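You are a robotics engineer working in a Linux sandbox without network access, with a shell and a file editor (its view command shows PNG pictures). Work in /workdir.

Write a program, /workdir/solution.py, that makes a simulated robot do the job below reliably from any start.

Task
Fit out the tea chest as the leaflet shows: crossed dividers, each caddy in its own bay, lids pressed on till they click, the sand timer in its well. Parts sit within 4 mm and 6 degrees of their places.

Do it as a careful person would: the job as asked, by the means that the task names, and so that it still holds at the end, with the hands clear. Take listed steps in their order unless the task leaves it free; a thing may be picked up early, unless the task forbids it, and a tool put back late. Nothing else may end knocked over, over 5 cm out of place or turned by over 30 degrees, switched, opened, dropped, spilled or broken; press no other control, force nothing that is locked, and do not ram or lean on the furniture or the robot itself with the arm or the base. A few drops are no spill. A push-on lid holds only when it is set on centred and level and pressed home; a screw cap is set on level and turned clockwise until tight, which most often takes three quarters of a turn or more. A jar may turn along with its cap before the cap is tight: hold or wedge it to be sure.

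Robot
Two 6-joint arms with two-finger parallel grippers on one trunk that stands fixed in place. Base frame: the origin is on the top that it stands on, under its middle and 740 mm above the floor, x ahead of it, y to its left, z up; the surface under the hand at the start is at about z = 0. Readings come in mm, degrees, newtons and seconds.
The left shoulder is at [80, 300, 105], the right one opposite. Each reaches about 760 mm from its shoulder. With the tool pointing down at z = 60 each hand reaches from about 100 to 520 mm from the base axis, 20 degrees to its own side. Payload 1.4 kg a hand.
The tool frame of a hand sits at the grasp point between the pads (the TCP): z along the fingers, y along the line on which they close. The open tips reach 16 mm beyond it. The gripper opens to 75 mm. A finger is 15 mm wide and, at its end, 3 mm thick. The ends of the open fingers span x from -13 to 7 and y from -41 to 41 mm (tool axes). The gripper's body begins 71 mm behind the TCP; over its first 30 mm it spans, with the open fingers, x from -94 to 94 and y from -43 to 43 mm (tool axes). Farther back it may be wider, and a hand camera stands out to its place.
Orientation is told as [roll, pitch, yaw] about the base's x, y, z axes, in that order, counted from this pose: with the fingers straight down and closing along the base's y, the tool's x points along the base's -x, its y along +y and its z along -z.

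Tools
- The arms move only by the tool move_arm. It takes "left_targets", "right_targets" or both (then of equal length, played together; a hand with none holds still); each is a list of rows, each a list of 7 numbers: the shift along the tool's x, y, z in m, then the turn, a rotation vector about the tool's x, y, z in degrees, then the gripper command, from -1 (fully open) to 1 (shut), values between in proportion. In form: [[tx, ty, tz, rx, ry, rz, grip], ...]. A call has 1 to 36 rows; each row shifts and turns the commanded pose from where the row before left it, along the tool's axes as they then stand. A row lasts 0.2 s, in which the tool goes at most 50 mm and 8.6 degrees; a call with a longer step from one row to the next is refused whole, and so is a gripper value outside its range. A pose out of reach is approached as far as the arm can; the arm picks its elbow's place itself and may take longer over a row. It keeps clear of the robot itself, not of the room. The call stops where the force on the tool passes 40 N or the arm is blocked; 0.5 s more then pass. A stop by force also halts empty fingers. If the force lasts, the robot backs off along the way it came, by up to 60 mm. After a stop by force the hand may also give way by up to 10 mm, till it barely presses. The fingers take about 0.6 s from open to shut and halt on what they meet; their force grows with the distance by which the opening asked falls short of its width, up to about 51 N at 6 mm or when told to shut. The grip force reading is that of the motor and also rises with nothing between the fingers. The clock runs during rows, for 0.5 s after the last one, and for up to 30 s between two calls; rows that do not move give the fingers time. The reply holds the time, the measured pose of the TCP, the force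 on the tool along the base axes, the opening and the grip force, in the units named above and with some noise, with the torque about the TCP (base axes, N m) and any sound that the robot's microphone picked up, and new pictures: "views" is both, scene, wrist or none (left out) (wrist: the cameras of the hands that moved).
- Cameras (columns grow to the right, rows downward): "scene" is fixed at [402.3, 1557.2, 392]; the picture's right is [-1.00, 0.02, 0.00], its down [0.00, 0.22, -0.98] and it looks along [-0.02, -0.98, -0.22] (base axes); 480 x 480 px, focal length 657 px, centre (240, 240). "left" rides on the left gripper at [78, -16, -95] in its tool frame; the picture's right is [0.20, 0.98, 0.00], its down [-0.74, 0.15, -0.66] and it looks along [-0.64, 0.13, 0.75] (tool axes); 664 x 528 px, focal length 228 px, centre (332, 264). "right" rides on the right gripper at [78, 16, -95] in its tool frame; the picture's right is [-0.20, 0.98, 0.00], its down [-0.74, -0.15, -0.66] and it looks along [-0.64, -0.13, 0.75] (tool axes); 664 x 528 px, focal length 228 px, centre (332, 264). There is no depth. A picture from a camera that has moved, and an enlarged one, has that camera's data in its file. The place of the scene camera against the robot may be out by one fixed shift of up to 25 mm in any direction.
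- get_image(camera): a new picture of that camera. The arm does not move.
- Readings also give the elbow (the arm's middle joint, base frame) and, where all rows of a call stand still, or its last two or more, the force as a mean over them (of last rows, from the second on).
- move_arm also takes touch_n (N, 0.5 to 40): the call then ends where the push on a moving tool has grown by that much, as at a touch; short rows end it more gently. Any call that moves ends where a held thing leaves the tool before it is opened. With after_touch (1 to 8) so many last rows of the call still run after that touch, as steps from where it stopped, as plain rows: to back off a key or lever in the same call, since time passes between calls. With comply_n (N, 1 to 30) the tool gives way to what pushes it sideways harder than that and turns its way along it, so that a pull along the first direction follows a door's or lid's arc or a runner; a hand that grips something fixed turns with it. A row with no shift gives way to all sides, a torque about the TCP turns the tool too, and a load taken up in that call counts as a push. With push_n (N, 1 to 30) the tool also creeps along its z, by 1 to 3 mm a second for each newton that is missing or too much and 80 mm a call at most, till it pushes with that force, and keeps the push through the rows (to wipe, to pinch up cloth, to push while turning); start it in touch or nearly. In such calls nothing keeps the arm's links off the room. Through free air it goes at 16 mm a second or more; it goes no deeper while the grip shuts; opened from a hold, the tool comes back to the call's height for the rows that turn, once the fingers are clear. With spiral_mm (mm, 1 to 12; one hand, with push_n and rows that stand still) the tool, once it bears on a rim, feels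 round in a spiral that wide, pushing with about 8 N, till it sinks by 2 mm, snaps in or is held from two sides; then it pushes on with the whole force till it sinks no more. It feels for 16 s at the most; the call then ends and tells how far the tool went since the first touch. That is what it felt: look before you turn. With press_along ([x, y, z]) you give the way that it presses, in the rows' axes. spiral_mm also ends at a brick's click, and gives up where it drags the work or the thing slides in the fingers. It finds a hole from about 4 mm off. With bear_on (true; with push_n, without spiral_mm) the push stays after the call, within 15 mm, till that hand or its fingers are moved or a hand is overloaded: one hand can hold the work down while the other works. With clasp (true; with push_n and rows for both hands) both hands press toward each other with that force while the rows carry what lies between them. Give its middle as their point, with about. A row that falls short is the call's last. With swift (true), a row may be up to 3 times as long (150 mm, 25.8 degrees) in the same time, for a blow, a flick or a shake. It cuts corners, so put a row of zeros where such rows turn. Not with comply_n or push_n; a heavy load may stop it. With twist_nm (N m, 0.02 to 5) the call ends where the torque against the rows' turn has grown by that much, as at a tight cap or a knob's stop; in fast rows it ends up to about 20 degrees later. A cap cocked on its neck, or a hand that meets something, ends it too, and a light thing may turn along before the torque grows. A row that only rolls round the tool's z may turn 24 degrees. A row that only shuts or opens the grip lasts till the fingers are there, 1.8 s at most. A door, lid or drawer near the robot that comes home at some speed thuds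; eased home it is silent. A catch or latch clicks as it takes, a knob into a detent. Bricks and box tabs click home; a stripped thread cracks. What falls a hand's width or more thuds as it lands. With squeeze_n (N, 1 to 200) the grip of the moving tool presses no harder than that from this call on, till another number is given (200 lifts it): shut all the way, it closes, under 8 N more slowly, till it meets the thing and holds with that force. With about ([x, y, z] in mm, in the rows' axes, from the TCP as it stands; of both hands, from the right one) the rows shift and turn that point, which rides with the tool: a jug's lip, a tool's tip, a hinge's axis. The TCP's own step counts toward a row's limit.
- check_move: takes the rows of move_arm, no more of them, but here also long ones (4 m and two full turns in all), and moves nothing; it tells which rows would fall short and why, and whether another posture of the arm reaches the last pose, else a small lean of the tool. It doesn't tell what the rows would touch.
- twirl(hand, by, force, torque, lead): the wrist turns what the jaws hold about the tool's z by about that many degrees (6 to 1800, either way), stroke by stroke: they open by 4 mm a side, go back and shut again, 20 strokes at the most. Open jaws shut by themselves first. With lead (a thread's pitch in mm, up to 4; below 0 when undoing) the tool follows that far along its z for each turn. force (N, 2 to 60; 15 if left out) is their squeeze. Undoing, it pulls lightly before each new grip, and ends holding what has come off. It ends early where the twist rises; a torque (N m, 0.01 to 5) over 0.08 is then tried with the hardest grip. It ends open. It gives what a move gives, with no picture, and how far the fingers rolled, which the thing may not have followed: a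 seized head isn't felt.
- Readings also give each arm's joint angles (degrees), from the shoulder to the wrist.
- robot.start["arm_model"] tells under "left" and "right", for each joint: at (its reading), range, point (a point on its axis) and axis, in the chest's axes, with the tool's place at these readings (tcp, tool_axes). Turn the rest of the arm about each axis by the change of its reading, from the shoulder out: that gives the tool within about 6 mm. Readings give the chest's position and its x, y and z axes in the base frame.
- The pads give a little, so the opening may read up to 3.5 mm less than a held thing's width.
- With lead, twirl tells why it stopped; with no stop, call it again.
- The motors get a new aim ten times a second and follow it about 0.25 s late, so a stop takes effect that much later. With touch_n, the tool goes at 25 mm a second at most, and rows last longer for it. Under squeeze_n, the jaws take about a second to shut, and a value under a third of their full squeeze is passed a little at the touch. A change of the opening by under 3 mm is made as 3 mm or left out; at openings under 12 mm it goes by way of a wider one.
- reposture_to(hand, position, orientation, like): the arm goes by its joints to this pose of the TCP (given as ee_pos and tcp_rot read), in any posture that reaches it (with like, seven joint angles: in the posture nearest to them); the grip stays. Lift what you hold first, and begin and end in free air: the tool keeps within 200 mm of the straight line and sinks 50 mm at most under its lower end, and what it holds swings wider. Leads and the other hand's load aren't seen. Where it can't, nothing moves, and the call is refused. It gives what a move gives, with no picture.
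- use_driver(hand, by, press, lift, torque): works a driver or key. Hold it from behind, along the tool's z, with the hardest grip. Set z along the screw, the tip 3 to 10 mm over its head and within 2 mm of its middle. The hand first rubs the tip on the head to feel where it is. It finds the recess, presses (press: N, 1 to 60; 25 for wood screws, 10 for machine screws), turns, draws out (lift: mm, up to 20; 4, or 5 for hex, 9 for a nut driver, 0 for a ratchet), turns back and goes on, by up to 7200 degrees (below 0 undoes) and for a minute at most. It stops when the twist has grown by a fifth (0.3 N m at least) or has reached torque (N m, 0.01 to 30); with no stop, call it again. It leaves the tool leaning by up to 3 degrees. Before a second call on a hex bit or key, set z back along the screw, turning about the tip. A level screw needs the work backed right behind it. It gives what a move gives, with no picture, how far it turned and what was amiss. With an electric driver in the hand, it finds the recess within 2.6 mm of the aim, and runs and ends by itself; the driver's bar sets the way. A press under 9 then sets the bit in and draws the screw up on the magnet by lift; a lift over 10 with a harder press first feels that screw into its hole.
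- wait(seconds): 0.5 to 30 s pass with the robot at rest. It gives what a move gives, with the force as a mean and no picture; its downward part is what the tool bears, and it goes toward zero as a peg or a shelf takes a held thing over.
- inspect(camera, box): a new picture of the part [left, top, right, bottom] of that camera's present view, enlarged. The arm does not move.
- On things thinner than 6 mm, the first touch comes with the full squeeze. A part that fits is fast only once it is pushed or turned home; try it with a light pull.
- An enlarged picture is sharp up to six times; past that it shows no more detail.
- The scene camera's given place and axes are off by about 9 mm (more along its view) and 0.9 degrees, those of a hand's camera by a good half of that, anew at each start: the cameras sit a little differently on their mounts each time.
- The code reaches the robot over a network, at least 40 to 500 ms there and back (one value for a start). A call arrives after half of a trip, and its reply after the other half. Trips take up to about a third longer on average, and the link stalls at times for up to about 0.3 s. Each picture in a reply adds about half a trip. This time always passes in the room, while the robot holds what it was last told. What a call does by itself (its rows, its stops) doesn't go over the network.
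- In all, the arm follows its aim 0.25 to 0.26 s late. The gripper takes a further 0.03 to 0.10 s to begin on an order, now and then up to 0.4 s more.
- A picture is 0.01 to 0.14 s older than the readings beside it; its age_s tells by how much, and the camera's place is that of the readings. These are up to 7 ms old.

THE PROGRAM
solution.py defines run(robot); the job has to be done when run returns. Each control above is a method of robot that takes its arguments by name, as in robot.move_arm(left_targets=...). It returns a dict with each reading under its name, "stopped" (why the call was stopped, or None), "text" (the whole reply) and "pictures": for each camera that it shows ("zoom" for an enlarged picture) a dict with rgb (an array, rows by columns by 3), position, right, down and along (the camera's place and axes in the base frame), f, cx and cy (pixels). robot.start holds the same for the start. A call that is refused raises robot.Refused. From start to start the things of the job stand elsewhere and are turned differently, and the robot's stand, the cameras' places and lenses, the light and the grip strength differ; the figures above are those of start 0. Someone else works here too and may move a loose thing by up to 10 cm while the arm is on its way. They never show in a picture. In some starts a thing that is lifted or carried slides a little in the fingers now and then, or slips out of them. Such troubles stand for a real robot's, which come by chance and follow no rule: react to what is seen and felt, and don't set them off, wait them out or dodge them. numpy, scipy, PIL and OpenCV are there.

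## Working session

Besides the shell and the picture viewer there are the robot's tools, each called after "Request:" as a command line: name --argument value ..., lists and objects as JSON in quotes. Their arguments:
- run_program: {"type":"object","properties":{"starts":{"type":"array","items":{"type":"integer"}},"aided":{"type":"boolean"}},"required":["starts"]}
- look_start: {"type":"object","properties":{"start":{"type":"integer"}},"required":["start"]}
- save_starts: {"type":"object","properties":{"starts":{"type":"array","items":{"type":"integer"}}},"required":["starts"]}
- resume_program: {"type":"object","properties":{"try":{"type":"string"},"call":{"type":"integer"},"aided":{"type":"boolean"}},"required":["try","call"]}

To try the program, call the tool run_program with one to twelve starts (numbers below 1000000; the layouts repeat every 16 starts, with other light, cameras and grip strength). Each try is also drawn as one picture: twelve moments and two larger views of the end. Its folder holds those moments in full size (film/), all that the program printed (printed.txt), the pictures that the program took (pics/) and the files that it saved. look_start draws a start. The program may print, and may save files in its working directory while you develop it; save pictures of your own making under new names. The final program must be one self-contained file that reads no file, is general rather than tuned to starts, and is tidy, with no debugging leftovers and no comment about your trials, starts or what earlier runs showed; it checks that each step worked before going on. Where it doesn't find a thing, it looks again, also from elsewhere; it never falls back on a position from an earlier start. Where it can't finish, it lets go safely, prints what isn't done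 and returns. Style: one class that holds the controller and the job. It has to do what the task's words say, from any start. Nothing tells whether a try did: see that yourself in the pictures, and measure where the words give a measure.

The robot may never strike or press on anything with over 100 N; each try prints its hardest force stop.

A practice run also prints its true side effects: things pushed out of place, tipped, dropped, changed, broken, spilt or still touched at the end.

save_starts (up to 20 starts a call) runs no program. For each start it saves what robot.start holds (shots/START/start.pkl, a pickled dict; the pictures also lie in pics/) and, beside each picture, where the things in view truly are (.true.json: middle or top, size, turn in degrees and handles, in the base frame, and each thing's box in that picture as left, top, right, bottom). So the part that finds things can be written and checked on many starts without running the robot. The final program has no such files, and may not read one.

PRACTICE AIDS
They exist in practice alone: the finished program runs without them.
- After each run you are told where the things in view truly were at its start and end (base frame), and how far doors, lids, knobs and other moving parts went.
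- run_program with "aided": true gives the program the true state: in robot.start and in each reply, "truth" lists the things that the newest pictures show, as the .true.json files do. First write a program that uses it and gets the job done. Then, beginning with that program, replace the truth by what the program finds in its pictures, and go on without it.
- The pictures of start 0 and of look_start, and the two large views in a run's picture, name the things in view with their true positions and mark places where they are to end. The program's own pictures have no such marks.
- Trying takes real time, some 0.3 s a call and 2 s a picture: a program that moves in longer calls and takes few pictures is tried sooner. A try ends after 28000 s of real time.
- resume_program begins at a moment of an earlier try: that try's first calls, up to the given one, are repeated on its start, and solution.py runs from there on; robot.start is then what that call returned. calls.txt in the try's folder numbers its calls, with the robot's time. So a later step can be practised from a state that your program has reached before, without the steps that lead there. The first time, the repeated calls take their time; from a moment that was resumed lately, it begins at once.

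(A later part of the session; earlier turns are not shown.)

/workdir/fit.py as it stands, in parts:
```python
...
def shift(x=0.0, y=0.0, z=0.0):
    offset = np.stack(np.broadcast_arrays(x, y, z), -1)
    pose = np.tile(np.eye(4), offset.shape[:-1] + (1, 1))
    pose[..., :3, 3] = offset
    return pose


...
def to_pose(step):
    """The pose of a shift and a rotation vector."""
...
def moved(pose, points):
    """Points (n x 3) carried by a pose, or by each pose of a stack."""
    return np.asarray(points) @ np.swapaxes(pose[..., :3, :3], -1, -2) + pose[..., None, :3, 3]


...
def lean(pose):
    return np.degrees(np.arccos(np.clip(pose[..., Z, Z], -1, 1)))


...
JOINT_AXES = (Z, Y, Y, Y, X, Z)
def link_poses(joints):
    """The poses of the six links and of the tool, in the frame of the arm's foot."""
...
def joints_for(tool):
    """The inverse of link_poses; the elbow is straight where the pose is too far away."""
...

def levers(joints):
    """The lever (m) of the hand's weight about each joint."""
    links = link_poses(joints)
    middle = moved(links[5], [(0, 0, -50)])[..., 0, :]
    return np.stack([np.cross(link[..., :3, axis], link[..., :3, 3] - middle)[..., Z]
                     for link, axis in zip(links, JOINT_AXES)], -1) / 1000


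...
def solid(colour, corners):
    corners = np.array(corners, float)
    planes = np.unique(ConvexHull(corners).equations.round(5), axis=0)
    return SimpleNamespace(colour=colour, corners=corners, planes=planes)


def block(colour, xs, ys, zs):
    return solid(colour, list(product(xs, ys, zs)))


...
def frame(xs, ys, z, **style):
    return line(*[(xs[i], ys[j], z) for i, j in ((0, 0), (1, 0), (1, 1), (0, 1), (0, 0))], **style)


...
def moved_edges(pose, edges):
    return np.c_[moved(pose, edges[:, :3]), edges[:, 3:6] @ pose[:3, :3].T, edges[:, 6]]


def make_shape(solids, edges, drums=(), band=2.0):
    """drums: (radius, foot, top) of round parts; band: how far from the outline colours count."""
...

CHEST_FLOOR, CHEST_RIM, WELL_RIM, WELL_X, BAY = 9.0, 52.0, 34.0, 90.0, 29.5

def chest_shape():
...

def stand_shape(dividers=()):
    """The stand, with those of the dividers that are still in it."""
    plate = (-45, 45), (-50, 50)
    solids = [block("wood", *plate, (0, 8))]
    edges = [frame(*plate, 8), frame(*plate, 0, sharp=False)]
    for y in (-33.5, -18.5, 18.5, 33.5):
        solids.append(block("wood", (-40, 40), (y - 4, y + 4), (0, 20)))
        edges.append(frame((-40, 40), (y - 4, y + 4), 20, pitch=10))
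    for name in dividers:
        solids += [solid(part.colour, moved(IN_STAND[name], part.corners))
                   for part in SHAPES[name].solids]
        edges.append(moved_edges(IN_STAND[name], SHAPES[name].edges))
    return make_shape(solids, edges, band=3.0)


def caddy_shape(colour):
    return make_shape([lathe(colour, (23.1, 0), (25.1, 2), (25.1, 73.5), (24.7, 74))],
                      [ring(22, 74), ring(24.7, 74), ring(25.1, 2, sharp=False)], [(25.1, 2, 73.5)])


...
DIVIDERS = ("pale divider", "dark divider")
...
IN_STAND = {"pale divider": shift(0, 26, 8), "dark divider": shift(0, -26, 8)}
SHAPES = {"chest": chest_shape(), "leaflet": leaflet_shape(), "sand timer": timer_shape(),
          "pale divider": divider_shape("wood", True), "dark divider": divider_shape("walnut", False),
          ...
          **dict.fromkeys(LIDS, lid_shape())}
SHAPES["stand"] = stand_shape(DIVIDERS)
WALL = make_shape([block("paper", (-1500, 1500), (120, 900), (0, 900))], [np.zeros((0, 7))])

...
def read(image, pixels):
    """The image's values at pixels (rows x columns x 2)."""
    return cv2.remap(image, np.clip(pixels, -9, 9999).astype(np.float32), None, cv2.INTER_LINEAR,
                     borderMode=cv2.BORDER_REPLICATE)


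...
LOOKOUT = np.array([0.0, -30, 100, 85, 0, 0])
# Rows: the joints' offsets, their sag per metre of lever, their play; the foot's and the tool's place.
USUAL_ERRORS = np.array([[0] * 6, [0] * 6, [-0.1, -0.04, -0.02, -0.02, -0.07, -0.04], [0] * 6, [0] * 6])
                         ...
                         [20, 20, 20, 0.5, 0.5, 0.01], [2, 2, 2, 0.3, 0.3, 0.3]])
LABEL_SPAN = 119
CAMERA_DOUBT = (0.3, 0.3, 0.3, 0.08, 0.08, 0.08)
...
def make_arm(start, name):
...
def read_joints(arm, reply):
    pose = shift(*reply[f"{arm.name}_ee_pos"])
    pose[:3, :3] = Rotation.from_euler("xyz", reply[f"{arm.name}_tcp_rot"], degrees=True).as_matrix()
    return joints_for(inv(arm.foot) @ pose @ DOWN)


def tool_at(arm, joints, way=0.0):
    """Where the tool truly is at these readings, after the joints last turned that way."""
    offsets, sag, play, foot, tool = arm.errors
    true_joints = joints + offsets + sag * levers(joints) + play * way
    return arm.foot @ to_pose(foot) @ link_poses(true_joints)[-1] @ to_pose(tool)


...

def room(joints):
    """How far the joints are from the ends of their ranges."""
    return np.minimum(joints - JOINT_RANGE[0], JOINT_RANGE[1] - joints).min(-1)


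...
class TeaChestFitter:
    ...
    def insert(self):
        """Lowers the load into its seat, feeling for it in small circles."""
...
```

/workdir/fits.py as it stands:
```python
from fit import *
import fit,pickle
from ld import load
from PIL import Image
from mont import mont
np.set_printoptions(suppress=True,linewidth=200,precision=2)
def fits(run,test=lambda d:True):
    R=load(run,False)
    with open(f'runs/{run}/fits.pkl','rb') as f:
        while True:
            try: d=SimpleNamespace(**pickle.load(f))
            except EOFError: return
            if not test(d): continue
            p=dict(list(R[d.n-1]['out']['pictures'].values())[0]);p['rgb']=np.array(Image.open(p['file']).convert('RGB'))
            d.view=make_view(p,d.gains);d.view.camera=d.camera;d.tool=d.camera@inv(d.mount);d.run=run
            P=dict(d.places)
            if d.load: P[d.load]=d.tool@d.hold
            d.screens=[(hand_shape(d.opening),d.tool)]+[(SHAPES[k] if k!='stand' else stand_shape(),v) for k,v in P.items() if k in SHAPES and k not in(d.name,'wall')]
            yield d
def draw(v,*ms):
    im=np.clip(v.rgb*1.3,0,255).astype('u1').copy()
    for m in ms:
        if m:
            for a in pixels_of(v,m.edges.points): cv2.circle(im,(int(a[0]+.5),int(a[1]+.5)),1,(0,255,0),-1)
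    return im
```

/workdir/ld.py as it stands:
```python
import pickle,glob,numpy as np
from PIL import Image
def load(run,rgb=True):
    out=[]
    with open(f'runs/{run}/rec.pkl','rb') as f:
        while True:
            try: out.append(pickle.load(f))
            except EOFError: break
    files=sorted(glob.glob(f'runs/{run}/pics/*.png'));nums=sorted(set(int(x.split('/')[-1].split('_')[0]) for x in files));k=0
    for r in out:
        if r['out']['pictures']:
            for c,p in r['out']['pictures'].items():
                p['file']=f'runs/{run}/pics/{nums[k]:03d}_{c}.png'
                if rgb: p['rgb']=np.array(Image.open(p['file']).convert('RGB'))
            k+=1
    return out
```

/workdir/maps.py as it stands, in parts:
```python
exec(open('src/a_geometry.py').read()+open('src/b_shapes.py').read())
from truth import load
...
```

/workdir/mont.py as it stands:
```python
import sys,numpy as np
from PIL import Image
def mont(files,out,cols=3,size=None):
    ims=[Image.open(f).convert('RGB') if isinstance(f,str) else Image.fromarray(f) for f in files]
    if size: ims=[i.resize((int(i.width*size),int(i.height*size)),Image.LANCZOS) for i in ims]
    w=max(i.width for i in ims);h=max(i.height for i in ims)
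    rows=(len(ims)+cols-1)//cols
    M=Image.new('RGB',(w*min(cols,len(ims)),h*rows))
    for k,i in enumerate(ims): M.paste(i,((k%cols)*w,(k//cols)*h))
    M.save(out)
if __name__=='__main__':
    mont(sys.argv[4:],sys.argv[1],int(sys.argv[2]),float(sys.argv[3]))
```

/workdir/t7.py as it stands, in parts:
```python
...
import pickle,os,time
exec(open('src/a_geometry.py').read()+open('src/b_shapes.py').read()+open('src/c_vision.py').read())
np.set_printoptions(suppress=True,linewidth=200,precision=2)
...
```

```bash
cd /workdir && cat > pr2.py <<'E'
from fits import *
import re
from scipy.optimize import minimize
O=pickle.load(open('runs/019_start2/probe.pkl','rb'));foot=shift(60,300,105)
Q=[];y=[];grp=[]
for n,(q,T,t,path) in enumerate(O):
    m=re.findall(r'short: row (\d+)',t);k=int(m[0]) if m else 17
    Q+=[path[k-1]];y+=[0];grp+=[n>=900]
    if m: Q+=[path[k]];y+=[1];grp+=[n>=900]
    r=norm(T[:2,3]-foot[:2,3])
    if not m and r<97 and T[2,3]>60: print(q.round(),round(r),round(180-lean(T)),round(T[2,0],2))
Q=np.array(Q);y=np.array(y);grp=np.array(grp);L=[foot@l for l in link_poses(Q)];T=L[-1]
def seg(P,a,b):
    u=b-a;t=np.clip(((P-a)*u).sum(-1,keepdims=True)/(u*u).sum(-1,keepdims=True),0,1);return norm(P-a-t*u,axis=-1)
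def gap(p,parts=False):
    H=p[:16].reshape(4,4);H=np.vstack([H,H[:3]*(1,-1,1,1)]);P=moved(T,H[:,:3]);o=p[16:]
    c=lambda L,a,b,r:seg(P,moved(L,[a]),moved(L,[b]))-H[:,3]-r
    g=np.stack([c(foot,(0,0,-105),(0,0,o[0]),o[1]),c(L[1],(0,0,0),(0,0,264),o[2]),c(np.eye(4),(o[3],0,0),(o[3]+o[4],0,300),o[5])],1)
    return g if parts else -3*np.log(np.exp(-g/3).sum((1,2)))
p0=np.array([-10,38,0,15, -30,40,-35,30, -44,20,-85,50, 87,-18,-108,20,  0,50,40,0,-140,50.])
r=minimize(lambda p:np.logaddexp(0,gap(p)*(2*y-1)/2).sum()+((p-p0)**2).sum()/800,p0,method='L-BFGS-B')
g=gap(r.x);print(r.x.round(),((g<0)!=y).mean(),np.percentile(g[y==1],[90,97,100]),np.percentile(g[y==0],[0,3,10]))
G=gap(r.x,True)[y==1].reshape(-1,21).argmin(1);print(np.bincount(G,minlength=21).reshape(3,7))
E
python pr2.py
```

```text
[-27.   6. 130.  81.  11. -14.] 93 39 0.62
[-42. -18. 136.  76.   7. -25.] 95 15 0.26
[  7.  -2. 133.  79. -10.  17.] 91 31 0.52
[ 33. -11. 134.  78.  -1.   4.] 81 21 0.36
[-19.   9. 129.  83.  -7.   8.] 87 41 0.66
[ 14.   3. 131.  82.  -3.   5.] 79 35 0.58
[ 36.  -8. 133.  78.  -3.   7.] 86 23 0.39
[ 33.  -8. 132.  77.  -4.   9.] 96 21 0.36
[ 41.   9. 129.  83.  -6.   7.] 82 42 0.66
[ 12.   1. 130.  80.  -5.   8.] 91 31 0.52
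[ -9.   7. 130.  83.  -2.   2.] 77 40 0.64
[ 28. -28. 139.  74.  -1.   9.] 84 5 0.08
[ 22. -37. 141.  70.   2.  16.] 97 6 -0.1
[  0.   5. 130.  82.  -4.   5.] 79 38 0.61
[-13.  10. 129.  83.   7.  -7.] 85 42 0.67
[  6.  11. 129.  84.   4.  -4.] 80 43 0.68
[-20.  13. 128.  84.   0.  -0.] 79 45 0.71
[ 19.   4. 128.  81.   1.  -2.] 93 33 0.54
[ -3.  13. 128.  84.  -3.   3.] 79 45 0.71
[  87.   97.   19.  -25.   -3.   57.  -62.   19.  -69.   32. -109.   56.   71.  -15. -132.   31.  -32.   37.   43.   44. -164.   26.] 0.20930232558139536 [14.58 20.39 35.07] [-35.42  -6.54  -1.77]
[[ 11   0   0   0   8   0   0]
 [  5 104  26  96   3  88  19]
 [  1   2  48   3   0  10  53]]
```

```bash
cd /workdir && cp -r src src_ctx2 && python - <<'E'
import re
def sub(f,a,b,cnt=1):
    s=open(f).read();assert a in s,(f,a);open(f,'w').write(s.replace(a,b,cnt))
def between(f,a,b,new):
    s=open(f).read();i=s.index(a);j=s.index(b,i) if b else len(s);open(f,'w').write(s[:i]+new+s[j:])
open('ed.py','w').write('''def sub(f,a,b,cnt=1):
    s=open(f).read();assert a in s,(f,a);open(f,'w').write(s.replace(a,b,cnt))
def between(f,a,b,new):
    s=open(f).read();i=s.index(a);j=s.index(b,i) if b else len(s);open(f,'w').write(s[:i]+new+s[j:])
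A,B,C,D='src/a_geometry.py','src/b_shapes.py','src/c_vision.py','src/d_fitter.py'
''')
A,B,C,D='src/a_geometry.py','src/b_shapes.py','src/c_vision.py','src/d_fitter.py'
between(A,'def levers',None,'''def jacobian(joints):
    """The tool's shift and turn (rows) for one radian of each joint (columns)."""
    *links, tool = link_poses(joints)
    return np.stack([np.concatenate([np.cross(link[..., :3, axis], (tool - link)[..., :3, 3]),
                                     link[..., :3, axis]], -1)
                     for link, axis in zip(links, JOINT_AXES)], -1)


def levers(joints):
    """The lever (m) of the hand's weight about each joint."""
    links = link_poses(joints)
    middle = moved(links[5], [(0, 0, -50)])[..., 0, :]
    return np.stack([np.cross(link[..., :3, axis], link[..., :3, 3] - middle)[..., Z]
                     for link, axis in zip(links, JOINT_AXES)], -1) / 1000
''')
between(B,'def stand_shape','def caddy_shape','''def stand_shape():
    plate = (-45, 45), (-50, 50)
    solids = [block("wood", *plate, (0, 8))]
    edges = [frame(*plate, 8), frame(*plate, 0, sharp=False)]
    for y in (-33.5, -18.5, 18.5, 33.5):
        solids.append(block("wood", (-40, 40), (y - 4, y + 4), (0, 20)))
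        edges.append(frame((-40, 40), (y - 4, y + 4), 20, pitch=10))
    return make_shape(solids, edges, band=3.0)


''')
sub(B,'''SHAPES["stand"] = stand_shape(DIVIDERS)\n''','')
sub(B,'''SHAPES = {"chest": chest_shape(), ''','''SHAPES = {"chest": chest_shape(), "stand": stand_shape(), ''')
sub(B,'''CHEST_FLOOR, CHEST_RIM''','''def joined(shape, other, pose):
    """The shape with another one on it."""
    solids = [solid(part.colour, moved(pose, part.corners)) for part in other.solids]
    return make_shape(shape.solids + solids, [shape.edges, moved_edges(pose, other.edges)],
                      shape.drums, shape.band)


CHEST_FLOOR, CHEST_RIM''')
between(D,'# Rows: the joints','LABEL_SPAN','''# An arm's errors, by rows: the joints' offsets, their sag per metre of lever, their play;
# the tool's drift and the foot's lean; the tool's place on the wrist.
USUAL_ERRORS = np.array([[0] * 6, [0, 1, 0, 5, 5, 0], [-0.1, -0.04, -0.02, -0.02, -0.07, -0.04],
                         [0] * 6, [0] * 6])
ERROR_SPREAD = np.array([[1, 1, 1, 4, 2.5, 2.5], [0.01, 1.5, 2, 4, 5, 2], [0.1] * 6,
                         [20, 20, 20, 0.5, 0.5, 0.01], [2, 2, 2, 0.3, 0.3, 0.3]])
''')
between(D,'def tool_at','def room','''def joint_errors(arm, joints):
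    """How far the joints are from their readings. The drift fades as the elbow straightens."""
    offsets, sag, _, base, _ = arm.errors
    rates = jacobian(joints)
    drift = np.degrees(np.linalg.solve(np.swapaxes(rates, -1, -2) @ rates + 1e-6 * np.eye(6),
                                       (base[:3] @ rates[..., :3, :])[..., None])[..., 0])
    return offsets + sag * levers(joints) + drift / np.maximum(abs(drift).max(-1, keepdims=True) / 9, 1)


def foot_of(arm):
    return arm.foot @ to_pose(arm.errors[3] * (0, 0, 0, 1, 1, 1))


def tool_at(arm, joints, way=0.0):
    """Where the tool truly is at these readings, after the joints last turned that way."""
    true_joints = joints + joint_errors(arm, joints) + arm.errors[2] * way
    return foot_of(arm) @ link_poses(true_joints)[-1] @ to_pose(arm.errors[4])


def joints_at(arm, tool):
    """The inverse of tool_at."""
    joints = true_joints = joints_for(inv(foot_of(arm)) @ tool @ inv(to_pose(arm.errors[4])))
    for _ in range(4):
        joints = true_joints - joint_errors(arm, joints)
    return joints


''')
E
grep -n "short\|reach" runs/01[2-5]*/log.txt | head -3; python - <<'E'
import sys;sys.path.insert(0,'/workdir')
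from fit import *
import pickle
# how far did the readings' elbow go, and what did the arm do there
from ld import load
R=load('017_start12',False);arm=make_arm(R[0]['out'],'right')
for r in R:
    if r['name']=='move_arm' and r['out']['right_joint angles'][3]<36: print(r['out']['right_joint angles'],read_joints(arm,r['out']).round(1),[k for k in r['out'] if 'reach' in k or 'allow' in k])
E
```

```text
runs/015_start2/log.txt:87:[137 25s] REPLY None {'left hand out of reach, approached as far as the arm can': "row 1 (row 1: the arm would meet the robot's body; short by 4.0 mm and 0.0 degrees)"}
runs/015_start2/log.txt:89:[139 25s] REPLY None {'left hand out of reach, approached as far as the arm can': "row 3 (row 3: the arm would meet the robot's body; short by 5.0 mm and 0.0 degrees)"}
[-5.8, 52.0, 0.0, 17.8, 77.5, 90.0, -44.5] [-5.8 52.5 16.9 78.   0.1 44.6] ["right joints allow a turn about the tool's z of"]
[-2.1, 28.7, 0.0, 34.6, 80.3, 100.8, -26.4] [ -2.1  28.8  34.3  80.5 -10.9  26.3] ["right joints allow a turn about the tool's z of"]
[45.3, 46.0, 0.0, 30.7, 73.7, 71.5, 78.3] [ 45.3  46.2  30.3  74.   18.5 -78.3] ["right joints allow a turn about the tool's z of"]
```

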